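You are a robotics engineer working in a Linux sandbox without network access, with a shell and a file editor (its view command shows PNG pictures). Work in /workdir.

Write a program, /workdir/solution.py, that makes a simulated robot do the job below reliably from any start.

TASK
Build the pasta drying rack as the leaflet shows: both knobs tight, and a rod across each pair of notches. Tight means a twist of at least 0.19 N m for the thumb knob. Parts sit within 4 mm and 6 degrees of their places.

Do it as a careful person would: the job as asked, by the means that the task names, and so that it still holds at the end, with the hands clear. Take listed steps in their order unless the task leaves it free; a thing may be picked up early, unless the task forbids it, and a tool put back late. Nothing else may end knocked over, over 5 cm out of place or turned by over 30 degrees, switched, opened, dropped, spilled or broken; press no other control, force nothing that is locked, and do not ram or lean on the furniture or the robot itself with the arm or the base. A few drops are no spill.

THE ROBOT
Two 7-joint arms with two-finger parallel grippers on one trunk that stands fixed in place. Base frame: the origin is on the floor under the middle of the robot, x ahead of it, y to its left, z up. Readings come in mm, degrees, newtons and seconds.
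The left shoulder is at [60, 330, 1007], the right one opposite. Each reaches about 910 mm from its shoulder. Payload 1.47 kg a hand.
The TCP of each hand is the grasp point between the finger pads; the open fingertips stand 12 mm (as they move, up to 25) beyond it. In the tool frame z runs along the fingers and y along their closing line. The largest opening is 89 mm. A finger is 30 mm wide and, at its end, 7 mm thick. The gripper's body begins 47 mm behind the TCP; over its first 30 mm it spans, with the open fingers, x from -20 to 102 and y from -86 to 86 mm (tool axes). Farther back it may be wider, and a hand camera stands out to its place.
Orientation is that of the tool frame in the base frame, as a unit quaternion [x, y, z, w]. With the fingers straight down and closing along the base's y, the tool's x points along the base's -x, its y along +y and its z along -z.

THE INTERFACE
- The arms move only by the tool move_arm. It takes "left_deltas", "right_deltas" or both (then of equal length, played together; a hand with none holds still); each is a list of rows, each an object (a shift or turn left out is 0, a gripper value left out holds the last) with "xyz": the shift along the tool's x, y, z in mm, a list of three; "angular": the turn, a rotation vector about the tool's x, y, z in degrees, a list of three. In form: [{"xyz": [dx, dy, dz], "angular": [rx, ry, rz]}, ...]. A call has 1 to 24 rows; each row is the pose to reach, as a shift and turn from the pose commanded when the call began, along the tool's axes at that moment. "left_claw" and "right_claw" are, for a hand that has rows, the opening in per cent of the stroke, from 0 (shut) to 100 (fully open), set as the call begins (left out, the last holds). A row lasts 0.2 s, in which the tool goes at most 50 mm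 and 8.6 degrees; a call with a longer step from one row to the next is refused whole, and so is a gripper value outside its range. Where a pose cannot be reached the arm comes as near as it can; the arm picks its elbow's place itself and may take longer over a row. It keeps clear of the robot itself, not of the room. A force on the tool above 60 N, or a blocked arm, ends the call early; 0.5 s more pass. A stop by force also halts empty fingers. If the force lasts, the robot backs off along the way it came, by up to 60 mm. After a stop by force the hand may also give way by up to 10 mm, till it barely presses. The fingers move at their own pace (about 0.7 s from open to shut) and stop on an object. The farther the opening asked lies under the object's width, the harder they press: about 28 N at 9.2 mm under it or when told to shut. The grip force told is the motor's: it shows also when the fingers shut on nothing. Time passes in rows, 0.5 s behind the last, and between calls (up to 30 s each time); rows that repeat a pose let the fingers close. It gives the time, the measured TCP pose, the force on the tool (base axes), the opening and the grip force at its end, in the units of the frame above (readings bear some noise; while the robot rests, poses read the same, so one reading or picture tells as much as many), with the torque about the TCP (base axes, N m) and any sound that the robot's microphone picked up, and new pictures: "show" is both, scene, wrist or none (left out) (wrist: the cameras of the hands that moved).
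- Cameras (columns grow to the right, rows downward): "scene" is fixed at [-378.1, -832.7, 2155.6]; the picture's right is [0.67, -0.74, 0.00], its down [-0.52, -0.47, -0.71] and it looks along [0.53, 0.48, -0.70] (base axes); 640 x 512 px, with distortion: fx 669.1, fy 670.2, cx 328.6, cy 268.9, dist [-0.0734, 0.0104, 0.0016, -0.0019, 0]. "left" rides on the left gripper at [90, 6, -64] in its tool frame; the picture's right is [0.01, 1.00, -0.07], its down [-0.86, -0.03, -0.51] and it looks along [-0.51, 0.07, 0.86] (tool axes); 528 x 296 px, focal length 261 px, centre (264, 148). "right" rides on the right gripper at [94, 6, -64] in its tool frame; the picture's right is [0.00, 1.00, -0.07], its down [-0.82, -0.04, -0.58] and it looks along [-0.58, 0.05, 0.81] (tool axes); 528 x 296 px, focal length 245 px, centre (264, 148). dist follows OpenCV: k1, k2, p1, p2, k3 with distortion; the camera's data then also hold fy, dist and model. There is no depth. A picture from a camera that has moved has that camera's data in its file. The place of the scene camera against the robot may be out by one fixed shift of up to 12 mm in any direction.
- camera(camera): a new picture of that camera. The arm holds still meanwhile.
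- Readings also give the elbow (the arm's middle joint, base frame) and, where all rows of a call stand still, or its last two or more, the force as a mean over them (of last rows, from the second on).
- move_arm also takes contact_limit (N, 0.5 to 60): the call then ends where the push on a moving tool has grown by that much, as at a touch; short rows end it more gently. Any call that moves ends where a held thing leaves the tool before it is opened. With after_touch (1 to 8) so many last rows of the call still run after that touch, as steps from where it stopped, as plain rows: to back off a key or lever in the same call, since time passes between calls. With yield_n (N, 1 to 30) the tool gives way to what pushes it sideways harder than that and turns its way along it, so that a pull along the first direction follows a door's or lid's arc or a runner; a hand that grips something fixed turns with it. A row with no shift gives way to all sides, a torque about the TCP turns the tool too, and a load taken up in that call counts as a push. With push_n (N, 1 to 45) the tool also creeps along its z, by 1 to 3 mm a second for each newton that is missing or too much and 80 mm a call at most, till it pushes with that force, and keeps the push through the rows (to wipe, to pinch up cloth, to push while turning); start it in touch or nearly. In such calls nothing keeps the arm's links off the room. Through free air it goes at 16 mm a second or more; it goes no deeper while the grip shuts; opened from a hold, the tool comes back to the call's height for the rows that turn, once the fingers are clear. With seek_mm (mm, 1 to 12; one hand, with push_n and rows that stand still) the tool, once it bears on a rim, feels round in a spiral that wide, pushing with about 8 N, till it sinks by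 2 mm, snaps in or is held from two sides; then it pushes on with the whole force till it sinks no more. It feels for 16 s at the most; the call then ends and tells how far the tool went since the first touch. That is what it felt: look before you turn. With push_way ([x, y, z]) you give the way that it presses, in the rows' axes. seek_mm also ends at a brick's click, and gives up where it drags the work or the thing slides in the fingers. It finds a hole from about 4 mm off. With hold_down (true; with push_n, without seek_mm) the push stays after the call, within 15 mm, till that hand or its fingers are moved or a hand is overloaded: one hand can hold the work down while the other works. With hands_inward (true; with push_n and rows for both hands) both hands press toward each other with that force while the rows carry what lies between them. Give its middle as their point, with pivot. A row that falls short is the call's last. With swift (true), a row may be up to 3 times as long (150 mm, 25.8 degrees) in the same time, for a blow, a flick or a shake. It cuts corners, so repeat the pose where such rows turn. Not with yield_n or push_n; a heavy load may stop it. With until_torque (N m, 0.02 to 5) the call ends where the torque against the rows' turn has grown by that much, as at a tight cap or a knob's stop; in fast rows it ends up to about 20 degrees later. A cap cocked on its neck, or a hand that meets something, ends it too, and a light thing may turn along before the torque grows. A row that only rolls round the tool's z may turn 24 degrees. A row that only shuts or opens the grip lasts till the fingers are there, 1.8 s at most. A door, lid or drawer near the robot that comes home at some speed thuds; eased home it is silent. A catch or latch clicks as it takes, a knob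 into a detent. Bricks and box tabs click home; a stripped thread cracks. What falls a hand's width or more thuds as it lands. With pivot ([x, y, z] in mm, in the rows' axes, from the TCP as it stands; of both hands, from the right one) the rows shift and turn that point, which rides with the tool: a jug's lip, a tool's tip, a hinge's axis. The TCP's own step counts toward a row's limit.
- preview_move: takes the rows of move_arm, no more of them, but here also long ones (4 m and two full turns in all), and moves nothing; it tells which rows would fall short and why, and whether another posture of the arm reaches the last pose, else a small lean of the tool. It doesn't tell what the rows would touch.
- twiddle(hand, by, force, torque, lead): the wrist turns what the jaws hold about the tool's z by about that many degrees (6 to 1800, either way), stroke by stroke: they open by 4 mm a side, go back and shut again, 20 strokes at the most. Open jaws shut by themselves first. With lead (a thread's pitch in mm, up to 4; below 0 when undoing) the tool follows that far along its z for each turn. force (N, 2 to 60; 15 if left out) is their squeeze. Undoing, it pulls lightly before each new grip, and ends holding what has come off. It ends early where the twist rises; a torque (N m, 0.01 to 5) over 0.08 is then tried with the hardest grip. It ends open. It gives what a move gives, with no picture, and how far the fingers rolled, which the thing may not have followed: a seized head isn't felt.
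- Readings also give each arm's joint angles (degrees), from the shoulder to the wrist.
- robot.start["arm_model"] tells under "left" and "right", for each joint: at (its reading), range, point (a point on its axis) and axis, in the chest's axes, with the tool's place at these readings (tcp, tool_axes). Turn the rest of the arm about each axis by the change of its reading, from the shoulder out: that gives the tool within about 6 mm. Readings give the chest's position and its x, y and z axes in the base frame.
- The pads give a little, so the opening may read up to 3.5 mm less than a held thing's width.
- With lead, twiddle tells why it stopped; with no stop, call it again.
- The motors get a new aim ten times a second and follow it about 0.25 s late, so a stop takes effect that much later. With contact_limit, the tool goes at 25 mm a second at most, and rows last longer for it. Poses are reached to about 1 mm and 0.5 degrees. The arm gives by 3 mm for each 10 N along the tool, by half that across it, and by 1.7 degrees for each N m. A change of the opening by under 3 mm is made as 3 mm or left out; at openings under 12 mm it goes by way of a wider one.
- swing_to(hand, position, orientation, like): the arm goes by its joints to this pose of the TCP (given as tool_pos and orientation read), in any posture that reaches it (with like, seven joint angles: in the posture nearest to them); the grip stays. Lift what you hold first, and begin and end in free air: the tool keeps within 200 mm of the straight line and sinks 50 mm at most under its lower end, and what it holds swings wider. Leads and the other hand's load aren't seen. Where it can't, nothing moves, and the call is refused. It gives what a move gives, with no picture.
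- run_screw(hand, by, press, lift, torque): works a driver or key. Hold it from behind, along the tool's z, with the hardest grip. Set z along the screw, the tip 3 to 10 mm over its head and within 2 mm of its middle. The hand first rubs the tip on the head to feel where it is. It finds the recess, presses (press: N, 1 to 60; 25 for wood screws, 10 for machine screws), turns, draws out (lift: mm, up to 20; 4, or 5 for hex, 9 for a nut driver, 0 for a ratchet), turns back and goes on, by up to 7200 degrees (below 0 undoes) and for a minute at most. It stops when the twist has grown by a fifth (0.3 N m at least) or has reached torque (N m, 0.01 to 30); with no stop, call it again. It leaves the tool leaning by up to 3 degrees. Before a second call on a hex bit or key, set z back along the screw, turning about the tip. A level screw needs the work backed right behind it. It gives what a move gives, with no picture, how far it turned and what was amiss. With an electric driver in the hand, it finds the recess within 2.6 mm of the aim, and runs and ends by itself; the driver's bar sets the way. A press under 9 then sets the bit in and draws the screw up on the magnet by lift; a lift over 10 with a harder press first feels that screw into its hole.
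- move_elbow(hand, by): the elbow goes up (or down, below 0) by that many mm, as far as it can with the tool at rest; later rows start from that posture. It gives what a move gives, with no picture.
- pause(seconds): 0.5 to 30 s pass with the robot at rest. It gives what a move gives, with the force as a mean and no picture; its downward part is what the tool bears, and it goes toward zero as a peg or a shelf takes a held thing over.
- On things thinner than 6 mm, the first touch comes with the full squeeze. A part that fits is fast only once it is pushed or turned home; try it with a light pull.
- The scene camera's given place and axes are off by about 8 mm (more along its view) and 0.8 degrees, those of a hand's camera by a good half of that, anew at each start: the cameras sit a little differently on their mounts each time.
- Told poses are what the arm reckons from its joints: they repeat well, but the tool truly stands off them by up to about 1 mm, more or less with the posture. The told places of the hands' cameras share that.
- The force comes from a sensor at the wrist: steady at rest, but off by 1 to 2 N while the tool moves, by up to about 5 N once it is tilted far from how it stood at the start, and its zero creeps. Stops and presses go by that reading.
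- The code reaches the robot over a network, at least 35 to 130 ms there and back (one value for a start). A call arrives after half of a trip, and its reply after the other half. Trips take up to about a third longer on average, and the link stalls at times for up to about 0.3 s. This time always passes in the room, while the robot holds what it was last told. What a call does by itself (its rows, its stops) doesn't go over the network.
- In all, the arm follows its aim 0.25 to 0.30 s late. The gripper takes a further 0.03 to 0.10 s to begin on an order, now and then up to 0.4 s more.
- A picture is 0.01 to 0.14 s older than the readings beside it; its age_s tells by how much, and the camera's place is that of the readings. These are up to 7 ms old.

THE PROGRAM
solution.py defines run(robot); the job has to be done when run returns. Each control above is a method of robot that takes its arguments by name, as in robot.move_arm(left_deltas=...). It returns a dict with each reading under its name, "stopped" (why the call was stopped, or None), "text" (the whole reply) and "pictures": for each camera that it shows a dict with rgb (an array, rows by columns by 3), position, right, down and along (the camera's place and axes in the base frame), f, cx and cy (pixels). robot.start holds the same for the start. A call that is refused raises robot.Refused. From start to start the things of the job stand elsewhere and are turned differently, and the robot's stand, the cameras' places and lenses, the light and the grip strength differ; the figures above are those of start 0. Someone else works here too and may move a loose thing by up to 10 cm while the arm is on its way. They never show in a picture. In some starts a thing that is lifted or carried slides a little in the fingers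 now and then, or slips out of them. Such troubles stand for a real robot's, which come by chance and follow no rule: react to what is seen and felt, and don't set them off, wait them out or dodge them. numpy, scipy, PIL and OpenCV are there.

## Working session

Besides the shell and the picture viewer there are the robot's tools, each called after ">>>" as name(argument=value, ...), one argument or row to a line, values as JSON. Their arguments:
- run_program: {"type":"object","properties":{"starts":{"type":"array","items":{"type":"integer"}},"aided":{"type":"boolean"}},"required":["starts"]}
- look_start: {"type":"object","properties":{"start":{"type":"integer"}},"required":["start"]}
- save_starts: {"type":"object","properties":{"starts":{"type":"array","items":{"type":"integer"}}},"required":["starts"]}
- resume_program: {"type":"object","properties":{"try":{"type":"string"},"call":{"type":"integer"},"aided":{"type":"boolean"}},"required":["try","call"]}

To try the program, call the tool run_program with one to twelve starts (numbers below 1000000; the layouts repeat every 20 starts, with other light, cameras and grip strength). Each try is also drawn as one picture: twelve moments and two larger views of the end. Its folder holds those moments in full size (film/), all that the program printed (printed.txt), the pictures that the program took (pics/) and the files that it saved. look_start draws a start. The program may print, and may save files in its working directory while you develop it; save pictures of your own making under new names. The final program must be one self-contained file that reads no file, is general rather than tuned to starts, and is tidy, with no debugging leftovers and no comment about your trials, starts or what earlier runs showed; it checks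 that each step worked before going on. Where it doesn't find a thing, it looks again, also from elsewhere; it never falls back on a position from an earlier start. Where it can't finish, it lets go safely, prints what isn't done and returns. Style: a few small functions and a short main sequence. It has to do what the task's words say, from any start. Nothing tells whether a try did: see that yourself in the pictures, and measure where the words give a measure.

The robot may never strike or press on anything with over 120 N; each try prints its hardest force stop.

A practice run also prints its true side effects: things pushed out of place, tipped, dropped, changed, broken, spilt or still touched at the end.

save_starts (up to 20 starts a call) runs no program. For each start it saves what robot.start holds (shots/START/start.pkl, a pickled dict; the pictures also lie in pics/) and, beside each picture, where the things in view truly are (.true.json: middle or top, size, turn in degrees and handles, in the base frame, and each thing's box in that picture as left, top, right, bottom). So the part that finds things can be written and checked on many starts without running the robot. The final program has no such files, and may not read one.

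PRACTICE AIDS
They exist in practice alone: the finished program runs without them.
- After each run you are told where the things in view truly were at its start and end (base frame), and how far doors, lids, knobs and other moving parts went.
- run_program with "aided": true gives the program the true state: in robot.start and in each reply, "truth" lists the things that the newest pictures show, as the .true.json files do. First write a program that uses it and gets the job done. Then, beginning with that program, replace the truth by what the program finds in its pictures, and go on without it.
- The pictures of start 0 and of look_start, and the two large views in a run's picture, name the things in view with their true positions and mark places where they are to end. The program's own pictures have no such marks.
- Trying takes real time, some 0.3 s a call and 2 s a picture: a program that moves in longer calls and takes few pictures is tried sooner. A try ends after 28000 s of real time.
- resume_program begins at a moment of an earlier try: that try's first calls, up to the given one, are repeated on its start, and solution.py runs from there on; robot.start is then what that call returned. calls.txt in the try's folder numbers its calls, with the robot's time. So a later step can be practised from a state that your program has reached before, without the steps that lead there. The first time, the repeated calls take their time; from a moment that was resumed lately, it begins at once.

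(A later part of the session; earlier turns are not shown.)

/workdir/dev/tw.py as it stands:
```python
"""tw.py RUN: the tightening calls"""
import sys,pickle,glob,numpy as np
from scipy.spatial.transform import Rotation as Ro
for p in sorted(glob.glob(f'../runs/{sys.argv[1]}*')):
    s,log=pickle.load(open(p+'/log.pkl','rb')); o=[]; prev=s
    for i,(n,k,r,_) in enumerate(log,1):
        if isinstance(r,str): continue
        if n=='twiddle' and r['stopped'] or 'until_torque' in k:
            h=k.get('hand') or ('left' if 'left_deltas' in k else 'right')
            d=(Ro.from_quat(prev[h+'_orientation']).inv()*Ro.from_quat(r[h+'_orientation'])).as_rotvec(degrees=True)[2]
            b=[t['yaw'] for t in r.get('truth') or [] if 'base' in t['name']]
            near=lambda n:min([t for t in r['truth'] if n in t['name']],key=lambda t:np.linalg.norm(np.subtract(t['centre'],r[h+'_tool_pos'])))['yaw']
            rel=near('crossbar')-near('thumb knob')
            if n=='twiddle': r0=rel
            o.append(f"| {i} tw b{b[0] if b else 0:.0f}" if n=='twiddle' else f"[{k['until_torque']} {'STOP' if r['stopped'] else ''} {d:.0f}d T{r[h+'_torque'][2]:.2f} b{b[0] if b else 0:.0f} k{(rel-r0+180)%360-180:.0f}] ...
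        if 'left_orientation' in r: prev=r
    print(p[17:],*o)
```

>>> run_program(
  starts=[307,273,276,277,278,279,297,298,299,225,227,234],
  aided=true,
)

```text
start 307: the program ran to its end; ended at 1312 s after 590 calls; force stops 0; side effects: none; picture: runs/044_start307/film.png
truly, at the start (base frame, mm): green marble base middle [530.0, 6.0, 760.0], turned -3.0 degrees; rack post middle [647.0, 405.0, 862.0], turned 84.0 degrees; notched crossbar middle [443.0, 352.0, 766.0], turned -96.0 degrees; rack post middle [634.0, 278.0, 862.0], turned -96.0 degrees; notched crossbar middle [504.0, 345.0, 766.0], turned -96.0 degrees; drying rod middle [369.0, -211.0, 770.0], turned 165.0 degrees; drying rod middle [406.0, -221.0, 770.0], turned 165.0 degrees; drying rod middle [441.0, -230.0, 770.0], turned -15.0 degrees; drying rod middle [478.0, -240.0, 770.0], turned -15.0 degrees; drying rod middle [515.0, -250.0, 770.0], turned -15.0 degrees; drying rod middle [552.0, -260.0, 770.0], turned -15.0 degrees; thumb knob middle [701.0, 346.0, 760.0], turned 78.0 degrees; thumb knob middle [562.0, 251.0, 765.0], turned 70.0 degrees; purple drying mat middle [460.0, -235.0, 757.0], turned -105.0 degrees; blue drying mat middle [549.0, 340.0, 758.0], turned -96.0 degrees; pasta rack leaflet middle [787.0, 0.0, 869.0], turned -90.0 degrees
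truly, at the end (base frame, mm): green marble base middle [530.0, 6.0, 760.0], turned -3.0 degrees; rack post middle [433.0, 12.0, 865.0], turned 88.0 degrees; notched crossbar middle [433.0, 11.0, 949.0], turned 87.0 degrees; rack post middle [626.0, 1.0, 865.0], turned -93.0 degrees; notched crossbar middle [627.0, 1.0, 949.0], turned 87.0 degrees; drying rod middle [532.0, 44.0, 955.0], turned -93.0 degrees; drying rod middle [534.0, 79.0, 955.0], turned -93.0 degrees; drying rod middle [536.0, 112.0, 955.0], turned 87.0 degrees; drying rod middle [529.0, -32.0, 955.0], turned -93.0 degrees; drying rod middle [525.0, -66.0, 955.0], turned -93.0 degrees; drying rod middle [524.0, -101.0, 955.0], turned 87.0 degrees; thumb knob middle [433.0, 12.0, 972.0], turned 148.0 degrees; thumb knob middle [627.0, 1.0, 972.0], turned -163.0 degrees
The rack is built.

start 273: the program ran to its end; ended at 1268 s after 541 calls; force stops 0; side effects: none; picture: runs/044_start273/film.png
truly, at the start (base frame, mm): green marble base middle [382.0, 111.0, 757.0], turned 82.0 degrees; rack post middle [478.0, 490.0, 859.0], turned 90.0 degrees; notched crossbar middle [280.0, 413.0, 762.0], turned -90.0 degrees; rack post middle [479.0, 361.0, 859.0], turned -90.0 degrees; notched crossbar middle [342.0, 414.0, 762.0], turned -90.0 degrees; drying rod middle [305.0, -169.0, 766.0], turned 0.0 degrees; drying rod middle [348.0, -169.0, 766.0], turned 0.0 degrees; drying rod middle [391.0, -168.0, 766.0], turned 0.0 degrees; drying rod middle [433.0, -168.0, 766.0], turned 0.0 degrees; drying rod middle [478.0, -168.0, 766.0], turned -180.0 degrees; drying rod middle [521.0, -168.0, 766.0], turned -180.0 degrees; thumb knob middle [414.0, 515.0, 761.0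], turned -3.0 degrees; thumb knob middle [252.0, 459.0, 761.0], turned 173.0 degrees; blue drying mat middle [387.0, 414.0, 754.0], turned -90.0 degrees; purple drying mat middle [413.0, -168.0, 752.0], turned -90.0 degrees; pasta rack leaflet middle [681.0, 142.0, 876.0], turned -90.0 degrees
truly, at the end (base frame, mm): green marble base middle [382.0, 111.0, 757.0], turned 82.0 degrees; rack post middle [395.0, 207.0, 861.0], turned 81.0 degrees; notched crossbar middle [395.0, 207.0, 946.0], turned 173.0 degrees; rack post middle [369.0, 15.0, 861.0], turned -96.0 degrees; notched crossbar middle [369.0, 16.0, 946.0], turned 172.0 degrees; drying rod middle [310.0, 120.0, 952.0], turned -8.0 degrees; drying rod middle [344.0, 116.0, 952.0], turned -8.0 degrees; drying rod middle [276.0, 125.0, 952.0], turned -8.0 degrees; drying rod middle [454.0, 102.0, 952.0], turned -8.0 degrees; drying rod middle [488.0, 98.0, 952.0], turned 172.0 degrees; drying rod middle [420.0, 106.0, 952.0], turned 172.0 degrees; thumb knob middle [369.0, 15.0, 969.0], turned -80.0 degrees; thumb knob middle [395.0, 207.0, 969.0], turned 84.0 degrees; blue drying mat middle [387.0, 414.0, 754.0], turned -90.0 degrees
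The rack is built.

start 276: the program ran to its end; ended at 1445 s after 645 calls; force stops 0; side effects: none; picture: runs/044_start276/film.png
truly, at the start (base frame, mm): green marble base middle [423.0, -15.0, 751.0], turned -17.0 degrees; rack post middle [502.0, 322.0, 851.0], turned -2.0 degrees; notched crossbar middle [308.0, 253.0, 757.0], turned -91.0 degrees; rack post middle [500.0, 198.0, 851.0], turned -91.0 degrees; notched crossbar middle [368.0, 252.0, 757.0], turned -91.0 degrees; drying rod middle [322.0, -369.0, 760.0], turned 15.0 degrees; drying rod middle [359.0, -360.0, 760.0], turned 15.0 degrees; drying rod middle [396.0, -350.0, 760.0], turned 15.0 degrees; drying rod middle [432.0, -340.0, 760.0], turned 15.0 degrees; drying rod middle [471.0, -330.0, 760.0], turned -165.0 degrees; drying rod middle [507.0, -320.0, 760.0], turned -165.0 degrees; thumb knob middle [451.0, 342.0, 756.0], turned 10.0 degrees; thumb knob middle [532.0, 133.0, 756.0], turned -8.0 degrees; purple drying mat middle [415.0, -345.0, 747.0], turned -75.0 degrees; blue drying mat middle [412.0, 251.0, 749.0], turned -91.0 degrees; pasta rack leaflet middle [701.0, -86.0, 868.0], turned -96.0 degrees
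truly, at the end (base frame, mm): green marble base middle [423.0, -15.0, 751.0], turned -17.0 degrees; rack post middle [334.0, 13.0, 853.0], turned -17.0 degrees; notched crossbar middle [334.0, 13.0, 936.0], turned -108.0 degrees; rack post middle [513.0, -43.0, 853.0], turned -107.0 degrees; notched crossbar middle [513.0, -43.0, 936.0], turned 72.0 degrees; drying rod middle [434.0, 20.0, 941.0], turned 72.0 degrees; drying rod middle [391.0, -114.0, 941.0], turned 73.0 degrees; drying rod middle [444.0, 52.0, 941.0], turned 72.0 degrees; drying rod middle [402.0, -82.0, 941.0], turned 73.0 degrees; drying rod middle [411.0, -51.0, 941.0], turned -107.0 degrees; drying rod middle [454.0, 84.0, 941.0], turned -107.0 degrees; thumb knob middle [513.0, -43.0, 958.0], turned 153.0 degrees; thumb knob middle [334.0, 13.0, 958.0], turned 54.0 degrees; purple drying mat middle [412.0, -346.0, 747.0], turned -75.0 degrees
Setback: a knob is no longer where it was.
The rack is built.

start 277: the program ran to its end; ended at 1321 s after 589 calls; force stops 0; side effects: none; picture: runs/044_start277/film.png
truly, at the start (base frame, mm): green marble base middle [510.0, 23.0, 751.0], turned -58.0 degrees; rack post middle [640.0, 388.0, 846.0], turned -17.0 degrees; notched crossbar middle [445.0, 364.0, 756.0], turned -104.0 degrees; rack post middle [612.0, 272.0, 846.0], turned -104.0 degrees; notched crossbar middle [501.0, 350.0, 756.0], turned -104.0 degrees; drying rod middle [406.0, -299.0, 761.0], turned 158.0 degrees; drying rod middle [440.0, -314.0, 761.0], turned 158.0 degrees; drying rod middle [473.0, -327.0, 761.0], turned -22.0 degrees; drying rod middle [507.0, -341.0, 761.0], turned -22.0 degrees; drying rod middle [542.0, -356.0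, 761.0], turned -22.0 degrees; drying rod middle [576.0, -370.0, 761.0], turned -22.0 degrees; thumb knob middle [578.0, 247.0, 755.0], turned -94.0 degrees; thumb knob middle [681.0, 377.0, 755.0], turned -32.0 degrees; purple drying mat middle [491.0, -335.0, 748.0], turned -112.0 degrees; blue drying mat middle [541.0, 341.0, 749.0], turned -104.0 degrees
truly, at the end (base frame, mm): green marble base middle [510.0, 23.0, 751.0], turned -58.0 degrees; rack post middle [462.0, 99.0, 848.0], turned -58.0 degrees; notched crossbar middle [463.0, 100.0, 927.0], turned -149.0 degrees; rack post middle [557.0, -53.0, 848.0], turned -148.0 degrees; notched crossbar middle [558.0, -53.0, 927.0], turned -149.0 degrees; drying rod middle [480.0, 5.0, 931.0], turned -148.0 degrees; drying rod middle [595.0, 75.0, 931.0], turned -148.0 degrees; drying rod middle [453.0, -12.0, 931.0], turned 32.0 degrees; drying rod middle [567.0, 58.0, 931.0], turned 32.0 degrees; drying rod middle [426.0, -29.0, 931.0], turned 32.0 degrees; drying rod middle [541.0, 41.0, 931.0], turned 32.0 degrees; thumb knob middle [462.0, 99.0, 947.0], turned -130.0 degrees; thumb knob middle [557.0, -53.0, 947.0], turned -7.0 degrees
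Setback: a crossbar did not come up.
The rack is built.

start 278: the program ran to its end; ended at 1272 s after 547 calls; force stops 0; side effects: none; picture: runs/044_start278/film.png
truly, at the start (base frame, mm): green marble base middle [491.0, -37.0, 758.0], turned -83.0 degrees; rack post middle [568.0, 354.0, 856.0], turned -180.0 degrees; notched crossbar middle [373.0, 296.0, 763.0], turned -94.0 degrees; rack post middle [558.0, 231.0, 856.0], turned -94.0 degrees; notched crossbar middle [432.0, 292.0, 763.0], turned -94.0 degrees; drying rod middle [329.0, -362.0, 768.0], turned -178.0 degrees; drying rod middle [367.0, -361.0, 768.0], turned -178.0 degrees; drying rod middle [404.0, -360.0, 768.0], turned -178.0 degrees; drying rod middle [442.0, -359.0, 768.0], turned -178.0 degrees; drying rod middle [479.0, -357.0, 768.0], turned 2.0 degrees; drying rod middle [517.0, -356.0, 768.0], turned 2.0 degrees; thumb knob middle [510.0, 205.0, 762.0], turned -81.0 degrees; thumb knob middle [581.0, 156.0, 762.0], turned -88.0 degrees; purple drying mat middle [423.0, -359.0, 754.0], turned -88.0 degrees; blue drying mat middle [475.0, 289.0, 756.0], turned -94.0 degrees; pasta rack leaflet middle [752.0, 25.0, 884.0], turned -86.0 degrees
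truly, at the end (base frame, mm): green marble base middle [491.0, -37.0, 758.0], turned -83.0 degrees; rack post middle [480.0, 55.0, 858.0], turned -172.0 degrees; notched crossbar middle [479.0, 55.0, 939.0], turned -173.0 degrees; rack post middle [502.0, -129.0, 858.0], turned -173.0 degrees; notched crossbar middle [502.0, -129.0, 939.0], turned -173.0 degrees; drying rod middle [527.0, -32.0, 944.0], turned 7.0 degrees; drying rod middle [389.0, -50.0, 944.0], turned 7.0 degrees; drying rod middle [559.0, -29.0, 944.0], turned 7.0 degrees; drying rod middle [421.0, -45.0, 944.0], turned 7.0 degrees; drying rod middle [453.0, -41.0, 944.0], turned 7.0 degrees; drying rod middle [592.0, -26.0, 944.0], turned -173.0 degrees; thumb knob middle [502.0, -129.0, 961.0], turned 134.0 degrees; thumb knob middle [480.0, 55.0, 961.0], turned 119.0 degrees; purple drying mat middle [421.0, -359.0, 754.0], turned -88.0 degrees
The rack is built.

start 279: the program ran to its end; ended at 1236 s after 577 calls; force stops 0; side effects: none; picture: runs/044_start279/film.png
truly, at the start (base frame, mm): green marble base middle [511.0, 31.0, 756.0], turned 5.0 degrees; rack post middle [581.0, 403.0, 854.0], turned 88.0 degrees; notched crossbar middle [390.0, 338.0, 762.0], turned -92.0 degrees; rack post middle [577.0, 281.0, 854.0], turned -92.0 degrees; notched crossbar middle [449.0, 336.0, 762.0], turned -92.0 degrees; drying rod middle [389.0, -235.0, 765.0], turned 5.0 degrees; drying rod middle [428.0, -232.0, 765.0], turned -175.0 degrees; drying rod middle [466.0, -228.0, 765.0], turned -175.0 degrees; drying rod middle [503.0, -224.0, 765.0], turned -175.0 degrees; drying rod middle [540.0, -221.0, 765.0], turned 5.0 degrees; drying rod middle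 [579.0, -217.0, 765.0], turned -175.0 degrees; thumb knob middle [595.0, 223.0, 761.0], turned -77.0 degrees; thumb knob middle [496.0, 189.0, 752.0], turned 166.0 degrees; purple drying mat middle [484.0, -226.0, 752.0], turned -85.0 degrees; blue drying mat middle [492.0, 335.0, 754.0], turned -92.0 degrees; pasta rack leaflet middle [777.0, -9.0, 871.0], turned -94.0 degrees
truly, at the end (base frame, mm): green marble base middle [512.0, 35.0, 756.0], turned -8.0 degrees; rack post middle [421.0, 48.0, 856.0], turned -8.0 degrees; notched crossbar middle [421.0, 48.0, 937.0], turned 82.0 degrees; rack post middle [604.0, 22.0, 856.0], turned -98.0 degrees; notched crossbar middle [604.0, 23.0, 937.0], turned 81.0 degrees; drying rod middle [516.0, 71.0, 942.0], turned 82.0 degrees; drying rod middle [497.0, -66.0, 943.0], turned -98.0 degrees; drying rod middle [522.0, 104.0, 942.0], turned -98.0 degrees; drying rod middle [501.0, -33.0, 942.0], turned -98.0 degrees; drying rod middle [506.0, -1.0, 942.0], turned 82.0 degrees; drying rod middle [526.0, 137.0, 942.0], turned -98.0 degrees; thumb knob middle [604.0, 22.0, 959.0], turned -1.0 degrees; thumb knob middle [421.0, 48.0, 959.0], turned -135.0 degrees
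Setback: a rod does not go in.
The rack is built.

start 297: the program ran to its end; ended at 1323 s after 594 calls; force stops 0; side effects: none; picture: runs/044_start297/film.png
truly, at the start (base frame, mm): green marble base middle [510.0, 23.0, 751.0], turned -58.0 degrees; rack post middle [640.0, 388.0, 846.0], turned -17.0 degrees; notched crossbar middle [445.0, 364.0, 756.0], turned -104.0 degrees; rack post middle [612.0, 272.0, 846.0], turned -104.0 degrees; notched crossbar middle [501.0, 350.0, 756.0], turned -104.0 degrees; drying rod middle [406.0, -300.0, 761.0], turned 158.0 degrees; drying rod middle [440.0, -314.0, 761.0], turned 158.0 degrees; drying rod middle [473.0, -327.0, 761.0], turned -22.0 degrees; drying rod middle [507.0, -341.0, 761.0], turned -22.0 degrees; drying rod middle [542.0, -356.0, 761.0], turned -22.0 degrees; drying rod middle [576.0, -370.0, 761.0], turned -22.0 degrees; thumb knob middle [578.0, 247.0, 755.0], turned -94.0 degrees; thumb knob middle [681.0, 377.0, 755.0], turned -32.0 degrees; purple drying mat middle [491.0, -335.0, 748.0], turned -112.0 degrees; blue drying mat middle [541.0, 341.0, 749.0], turned -104.0 degrees
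truly, at the end (base frame, mm): green marble base middle [510.0, 23.0, 751.0], turned -58.0 degrees; rack post middle [463.0, 99.0, 848.0], turned -58.0 degrees; notched crossbar middle [557.0, -53.0, 927.0], turned -149.0 degrees; rack post middle [557.0, -53.0, 848.0], turned -147.0 degrees; notched crossbar middle [463.0, 99.0, 927.0], turned 31.0 degrees; drying rod middle [480.0, 4.0, 931.0], turned -148.0 degrees; drying rod middle [595.0, 74.0, 932.0], turned -148.0 degrees; drying rod middle [452.0, -13.0, 931.0], turned 32.0 degrees; drying rod middle [567.0, 58.0, 932.0], turned 32.0 degrees; drying rod middle [426.0, -30.0, 931.0], turned 32.0 degrees; drying rod middle [541.0, 40.0, 932.0], turned 32.0 degrees; thumb knob middle [463.0, 99.0, 947.0], turned -131.0 degrees; thumb knob middle [557.0, -53.0, 947.0], turned -8.0 degrees
Setback: the left arm was stopped: stopped (left hand): the held thing left the tool; the commanded pose is now the measured one.
Setback: there is no crossbar that can be taken.
Setback: there is no crossbar that can be taken.
Setback: there is no crossbar that can be taken.
Setback: there is no crossbar that can be taken.
The rack is built.

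start 298: the program ran to its end; ended at 1269 s after 547 calls; force stops 0; side effects: none; picture: runs/044_start298/film.png
truly, at the start (base frame, mm): green marble base middle [491.0, -37.0, 758.0], turned -83.0 degrees; rack post middle [568.0, 354.0, 856.0], turned -180.0 degrees; notched crossbar middle [373.0, 296.0, 763.0], turned -94.0 degrees; rack post middle [558.0, 231.0, 856.0], turned -94.0 degrees; notched crossbar middle [432.0, 292.0, 763.0], turned -94.0 degrees; drying rod middle [329.0, -362.0, 768.0], turned -178.0 degrees; drying rod middle [367.0, -361.0, 768.0], turned -178.0 degrees; drying rod middle [404.0, -360.0, 768.0], turned -178.0 degrees; drying rod middle [442.0, -359.0, 768.0], turned -178.0 degrees; drying rod middle [479.0, -357.0, 768.0], turned 2.0 degrees; drying rod middle [517.0, -356.0, 768.0], turned 2.0 degrees; thumb knob middle [510.0, 205.0, 762.0], turned -81.0 degrees; thumb knob middle [581.0, 156.0, 762.0], turned -88.0 degrees; purple drying mat middle [423.0, -359.0, 754.0], turned -88.0 degrees; blue drying mat middle [475.0, 289.0, 756.0], turned -94.0 degrees
truly, at the end (base frame, mm): green marble base middle [491.0, -37.0, 758.0], turned -83.0 degrees; rack post middle [480.0, 55.0, 858.0], turned -173.0 degrees; notched crossbar middle [480.0, 55.0, 939.0], turned -174.0 degrees; rack post middle [503.0, -128.0, 858.0], turned -173.0 degrees; notched crossbar middle [503.0, -128.0, 939.0], turned -174.0 degrees; drying rod middle [528.0, -33.0, 944.0], turned 7.0 degrees; drying rod middle [390.0, -49.0, 944.0], turned 7.0 degrees; drying rod middle [562.0, -29.0, 944.0], turned -173.0 degrees; drying rod middle [423.0, -46.0, 944.0], turned 7.0 degrees; drying rod middle [455.0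, -41.0, 944.0], turned -173.0 degrees; drying rod middle [594.0, -26.0, 944.0], turned -173.0 degrees; thumb knob middle [503.0, -128.0, 961.0], turned 131.0 degrees; thumb knob middle [480.0, 55.0, 961.0], turned 141.0 degrees; purple drying mat middle [422.0, -359.0, 754.0], turned -88.0 degrees
The rack is built.

start 299: the program ran to its end; ended at 1243 s after 544 calls; force stops 0; side effects: none; picture: runs/044_start299/film.png
truly, at the start (base frame, mm): green marble base middle [511.0, 31.0, 756.0], turned 5.0 degrees; rack post middle [581.0, 403.0, 854.0], turned 88.0 degrees; notched crossbar middle [390.0, 338.0, 762.0], turned -92.0 degrees; rack post middle [577.0, 281.0, 854.0], turned -92.0 degrees; notched crossbar middle [449.0, 336.0, 762.0], turned -92.0 degrees; drying rod middle [389.0, -235.0, 765.0], turned 5.0 degrees; drying rod middle [428.0, -232.0, 765.0], turned -175.0 degrees; drying rod middle [466.0, -228.0, 765.0], turned -175.0 degrees; drying rod middle [503.0, -224.0, 765.0], turned -175.0 degrees; drying rod middle [540.0, -221.0, 765.0], turned 5.0 degrees; drying rod middle [579.0, -217.0, 765.0], turned -175.0 degrees; thumb knob middle [595.0, 223.0, 761.0], turned -77.0 degrees; thumb knob middle [496.0, 189.0, 752.0], turned 166.0 degrees; purple drying mat middle [484.0, -226.0, 752.0], turned -85.0 degrees; blue drying mat middle [492.0, 335.0, 754.0], turned -92.0 degrees; pasta rack leaflet middle [777.0, -9.0, 871.0], turned -94.0 degrees
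truly, at the end (base frame, mm): green marble base middle [511.0, 31.0, 756.0], turned 5.0 degrees; rack post middle [419.0, 24.0, 856.0], turned 5.0 degrees; notched crossbar middle [419.0, 24.0, 937.0], turned 95.0 degrees; rack post middle [603.0, 38.0, 856.0], turned -85.0 degrees; notched crossbar middle [603.0, 39.0, 937.0], turned 95.0 degrees; drying rod middle [508.0, 68.0, 942.0], turned 95.0 degrees; drying rod middle [518.0, -70.0, 942.0], turned -85.0 degrees; drying rod middle [505.0, 101.0, 942.0], turned -86.0 degrees; drying rod middle [514.0, -6.0, 942.0], turned -85.0 degrees; drying rod middle [503.0, 133.0, 942.0], turned 95.0 degrees; drying rod middle [516.0, -38.0, 942.0], turned -85.0 degrees; thumb knob middle [603.0, 39.0, 959.0], turned 13.0 degrees; thumb knob middle [418.0, 24.0, 959.0], turned -121.0 degrees
Setback: a knob is no longer where it was.
The rack is built.

start 225: the program ran to its end; ended at 1252 s after 541 calls; force stops 0; side effects: none; picture: runs/044_start225/film.png
truly, at the start (base frame, mm): green marble base middle [414.0, 13.0, 744.0], turned -88.0 degrees; rack post middle [485.0, 380.0, 836.0], turned 93.0 degrees; notched crossbar middle [311.0, 302.0, 749.0], turned -87.0 degrees; rack post middle [492.0, 265.0, 836.0], turned -87.0 degrees; notched crossbar middle [367.0, 305.0, 749.0], turned -87.0 degrees; drying rod middle [331.0, -279.0, 754.0], turned 0.0 degrees; drying rod middle [372.0, -280.0, 754.0], turned 0.0 degrees; drying rod middle [415.0, -280.0, 754.0], turned 180.0 degrees; drying rod middle [456.0, -280.0, 754.0], turned 180.0 degrees; drying rod middle [497.0, -280.0, 754.0], turned 180.0 degrees; drying rod middle [538.0, -280.0, 754.0], turned 180.0 degrees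; thumb knob middle [556.0, 281.0, 744.0], turned 88.0 degrees; thumb knob middle [521.0, 316.0, 748.0], turned -116.0 degrees; blue drying mat middle [407.0, 308.0, 742.0], turned -87.0 degrees; purple drying mat middle [435.0, -280.0, 741.0], turned -90.0 degrees; pasta rack leaflet middle [692.0, -69.0, 857.0], turned -92.0 degrees
truly, at the end (base frame, mm): green marble base middle [414.0, 13.0, 744.0], turned -88.0 degrees; rack post middle [411.0, 100.0, 838.0], turned 93.0 degrees; notched crossbar middle [411.0, 101.0, 915.0], turned -178.0 degrees; rack post middle [417.0, -74.0, 838.0], turned -177.0 degrees; notched crossbar middle [417.0, -73.0, 915.0], turned -178.0 degrees; drying rod middle [349.0, 13.0, 920.0], turned -178.0 degrees; drying rod middle [379.0, 14.0, 920.0], turned -178.0 degrees; drying rod middle [318.0, 11.0, 920.0], turned 2.0 degrees; drying rod middle [479.0, 16.0, 920.0], turned 2.0 degrees; drying rod middle [449.0, 15.0, 920.0], turned 2.0 degrees; drying rod middle [510.0, 16.0, 920.0], turned 2.0 degrees; thumb knob middle [411.0, 100.0, 935.0], turned -16.0 degrees; thumb knob middle [417.0, -74.0, 935.0], turned 142.0 degrees; blue drying mat middle [407.0, 308.0, 742.0], turned -87.0 degrees
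The rack is built.

start 227: the program ran to its end; ended at 1243 s after 540 calls; force stops 0; side effects: none; picture: runs/044_start227/film.png
truly, at the start (base frame, mm): green marble base middle [530.0, 6.0, 760.0], turned -3.0 degrees; rack post middle [647.0, 405.0, 862.0], turned 84.0 degrees; notched crossbar middle [443.0, 352.0, 766.0], turned -96.0 degrees; rack post middle [634.0, 278.0, 862.0], turned -96.0 degrees; notched crossbar middle [504.0, 345.0, 766.0], turned -96.0 degrees; drying rod middle [369.0, -211.0, 770.0], turned 165.0 degrees; drying rod middle [406.0, -221.0, 770.0], turned 165.0 degrees; drying rod middle [441.0, -230.0, 770.0], turned -15.0 degrees; drying rod middle [478.0, -240.0, 770.0], turned -15.0 degrees; drying rod middle [515.0, -250.0, 770.0], turned -15.0 degrees; drying rod middle [552.0, -260.0, 770.0], turned -15.0 degrees; thumb knob middle [700.0, 337.0, 760.0], turned 87.0 degrees; thumb knob middle [562.0, 251.0, 765.0], turned 70.0 degrees; purple drying mat middle [460.0, -235.0, 757.0], turned -105.0 degrees; blue drying mat middle [549.0, 340.0, 758.0], turned -96.0 degrees
truly, at the end (base frame, mm): green marble base middle [530.0, 6.0, 760.0], turned -3.0 degrees; rack post middle [433.0, 11.0, 865.0], turned 87.0 degrees; notched crossbar middle [433.0, 11.0, 949.0], turned 87.0 degrees; rack post middle [626.0, 1.0, 865.0], turned -93.0 degrees; notched crossbar middle [627.0, 1.0, 949.0], turned 87.0 degrees; drying rod middle [532.0, 44.0, 955.0], turned 87.0 degrees; drying rod middle [533.0, 79.0, 955.0], turned -93.0 degrees; drying rod middle [536.0, 112.0, 955.0], turned 87.0 degrees; drying rod middle [529.0, -32.0, 955.0], turned -93.0 degrees; drying rod middle [526.0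, -67.0, 955.0], turned -93.0 degrees; drying rod middle [524.0, -101.0, 955.0], turned 87.0 degrees; thumb knob middle [433.0, 11.0, 972.0], turned -165.0 degrees; thumb knob middle [626.0, 1.0, 972.0], turned -170.0 degrees
The rack is built.

start 234: the program ran to its end; ended at 1129 s after 488 calls; force stops 0; side effects: none; picture: runs/044_start234/film.png
truly, at the start (base frame, mm): green marble base middle [597.0, -21.0, 754.0], turned 55.0 degrees; rack post middle [612.0, 332.0, 842.0], turned 91.0 degrees; notched crossbar middle [442.0, 265.0, 758.0], turned -89.0 degrees; rack post middle [613.0, 221.0, 842.0], turned -89.0 degrees; notched crossbar middle [495.0, 266.0, 758.0], turned -89.0 degrees; drying rod middle [496.0, -353.0, 764.0], turned -165.0 degrees; drying rod middle [533.0, -343.0, 764.0], turned -165.0 degrees; drying rod middle [569.0, -333.0, 764.0], turned -165.0 degrees; drying rod middle [606.0, -323.0, 764.0], turned -165.0 degrees; drying rod middle [641.0, -314.0, 764.0], turned 15.0 degrees; drying rod middle [677.0, -303.0, 764.0], turned 15.0 degrees; thumb knob middle [688.0, 224.0, 750.0], turned 97.0 degrees; thumb knob middle [541.0, 352.0, 757.0], turned -11.0 degrees; blue drying mat middle [534.0, 266.0, 752.0], turned -89.0 degrees; purple drying mat middle [587.0, -328.0, 751.0], turned -75.0 degrees; pasta rack leaflet middle [853.0, 56.0, 879.0], turned -93.0 degrees
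truly, at the end (base frame, mm): green marble base middle [597.0, -21.0, 754.0], turned 55.0 degrees; rack post middle [645.0, 48.0, 844.0], turned 56.0 degrees; notched crossbar middle [645.0, 48.0, 917.0], turned 146.0 degrees; rack post middle [550.0, -90.0, 844.0], turned -125.0 degrees; notched crossbar middle [551.0, -90.0, 917.0], turned 145.0 degrees; drying rod middle [625.0, -41.0, 921.0], turned -34.0 degrees; drying rod middle [522.0, 31.0, 921.0], turned -34.0 degrees; drying rod middle [649.0, -58.0, 921.0], turned -34.0 degrees; drying rod middle [546.0, 14.0, 921.0], turned -34.0 degrees; drying rod middle [570.0, -3.0, 921.0], turned 146.0 degrees; drying rod middle [673.0, -74.0, 921.0], turned 145.0 degrees; thumb knob middle [645.0, 48.0, 936.0], turned -105.0 degrees; thumb knob middle [550.0, -90.0, 936.0], turned -137.0 degrees
The rack is built.
```

```bash
cd /workdir/dev && ls && python3 chk.py 044 && python3 tw.py 044 | head -80
```

```text
a.png
a1.png
a2.png
at.py
b.png
b28.pkl
bars.py
both.py
build.sh
c1.pkl
c2.pkl
cache
cache.py
calib.py
calls.py
carry.py
chk.py
cling.py
col.py
core.py
drop.py
e1.py
ed.py
final_041.py
fix13.pkl
good_033.py
good_040.py
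grab_hand.py
hand
harness.py
kn.py
knobs.pkl
leaf.json
leaf.py
lib0.py
lib1.py
m1.py
m2.py
m3.py
m4.py
mont.py
move.py
moved.py
new.py
old.py
only_explore.py
p1_vision.py
p2_arm.py
p3_job.py
r1.txt
r2.txt
refs.py
replay.py
rodlog.py
rods.py
rodtilt.py
rp
s1.txt
s2.txt
scenes0.png
scenes1.png
seats.py
show.py
sim.py
simall.sh
slips.py
slips2.py
summ.py
summ2.py
t1.py
t10.py
t11.py
t12.py
t13.py
t14.py
t15.py
t16.py
t17.py
t18.py
t19.py
t2.py
t20.py
t21.py
t22.py
t23.py
t24.py
t25.py
t3.py
t32.py
t32b.py
t35.py
t35b.py
t4.py
t43.py
t46.py
t5.py
t51.py
t6.py
t7.py
t8.py
t9.py
tip.py
tip2.py
track.py
trunk.py
tw.py
vis0.py
044_start225 base moved 0mm 0d | post 0.3mm 1d |sbar 1.1mm 0d |knob 0.4mm 0d | rod 2.4mm 0d
044_start227 base moved 0mm 0d | post 1.5mm 0d |sbar 1.1mm 0d |knob 1.4mm 0d | rod 1.4mm 0d
044_start234 base moved 0mm 0d | post 0.8mm 1d |sbar 1.8mm 1d |knob 1.4mm 0d | rod 1.8mm 1d
044_start273 base moved 0mm 0d | post 0.9mm 2d |sbar 1.5mm 1d |knob 0.9mm 0d | rod 1.9mm 0d
044_start276 base moved 0mm 0d | post 0.8mm 0d |sbar 0.9mm 1d |knob 1.0mm 0d | rod 1.4mm 1d
044_start277 base moved 0mm 0d | post 0.8mm 0d |sbar 1.4mm 1d |knob 0.8mm 0d | rod 1.3mm 0d
044_start278 base moved 0mm 0d | post 0.4mm 1d |sbar 1.1mm 0d |knob 0.4mm 0d | rod 1.6mm 0d
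044_start279 base moved 4mm -13d | post 0.7mm 0d |sbar 1.2mm 1d |knob 0.7mm 0d | rod 1.7mm 0d
044_start297 base moved 0mm 0d | post 0.4mm 1d |sbar 0.5mm 1d |knob 0.4mm 0d | rod 2.0mm 0d
044_start298 base moved 0mm 0d | post 0.8mm 0d |sbar 0.9mm 1d |knob 0.8mm 0d | rod 2.2mm 0d
044_start299 base moved 0mm 0d | post 0.5mm 0d |sbar 0.7mm 0d |knob 1.2mm 0d | rod 1.9mm 1d
044_start307 base moved 0mm 0d | post 1.7mm 1d |sbar 1.2mm 0d |knob 1.6mm 0d | rod 1.4mm 0d
225 | 250 tw b-88 [0.22 STOP 11d T0.00 b-88 k2] [0.27 STOP 4d T0.01 b-88 k5] | 323 tw b-88 [0.22 STOP 7d T0.01 b-88 k3] [0.27 STOP 4d T0.04 b-88 k6]
227 | 256 tw b-3 [0.22 STOP 5d T0.00 b-3 k2] [0.27 STOP 2d T-0.01 b-3 k5] | 317 tw b-3 [0.22 STOP 4d T0.01 b-3 k1] [0.27 STOP 2d T0.01 b-3 k2]
234 | 232 tw b55 [0.22 STOP 4d T0.01 b55 k1] [0.27 STOP 3d T0.01 b55 k5] | 291 tw b55 [0.22 STOP 3d T0.00 b55 k2] [0.27 STOP 2d T0.00 b55 k4]
273 | 256 tw b82 [0.22 STOP 6d T-0.01 b82 k2] [0.27  7d T0.17 b82 k4] | 329 tw b82 [0.22 STOP 3d T-0.03 b82 k0] [0.27  7d T0.11 b82 k0]
276 | 310 tw b-17 [0.22 STOP 5d T0.00 b-17 k1] [0.27 STOP 1d T0.01 b-17 k3] | 415 tw b-17 [0.22 STOP 6d T0.00 b-17 k3] [0.27 STOP 3d T0.01 b-17 k5]
277 | 303 tw b-58 [0.22 STOP 5d T0.00 b-58 k2] [0.27 STOP 3d T0.00 b-58 k5] | 362 tw b-58 [0.22 STOP 5d T0.00 b-58 k3] [0.27 STOP 3d T0.01 b-58 k4]
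278 | 255 tw b-83 [0.22 STOP 13d T0.02 b-83 k1] [0.27 STOP 1d T0.00 b-83 k2] | 330 tw b-83 [0.22 STOP 12d T0.04 b-83 k2] [0.27  6d T0.28 b-83 k6]
279 | 239 tw b4 [0.22 STOP 3d T0.00 b3 k0] [0.27 STOP 3d T-0.01 b0 k0] | 302 tw b-2 [0.22 STOP 5d T0.00 b-4 k1] [0.27  6d T0.23 b-8 k1]
297 | 301 tw b-58 [0.22 STOP 6d T0.01 b-58 k2] [0.27 STOP 3d T0.02 b-58 k6] | 360 tw b-58 [0.22 STOP 3d T0.03 b-58 k2] [0.27 STOP 2d T0.03 b-58 k4]
298 | 254 tw b-83 [0.22 STOP 7d T-0.01 b-83 k3] [0.27  7d T0.15 b-83 k4] | 330 tw b-83 [0.22 STOP 4d T0.01 b-83 k1] [0.27 STOP 2d T0.00 b-83 k2]
299 | 240 tw b5 [0.22 STOP 4d T-0.01 b5 k1] [0.27 STOP 2d T-0.01 b5 k3] | 326 tw b5 [0.22 STOP 4d T0.01 b5 k2] [0.27 STOP 3d T0.00 b5 k3]
307 | 308 tw b-3 [0.22 STOP 3d T0.01 b-3 k1] [0.27 STOP 1d T0.00 b-3 k3] | 369 tw b-3 [0.22 STOP 5d T0.00 b-3 k2] [0.27 STOP 2d T0.01 b-3 k2]
```

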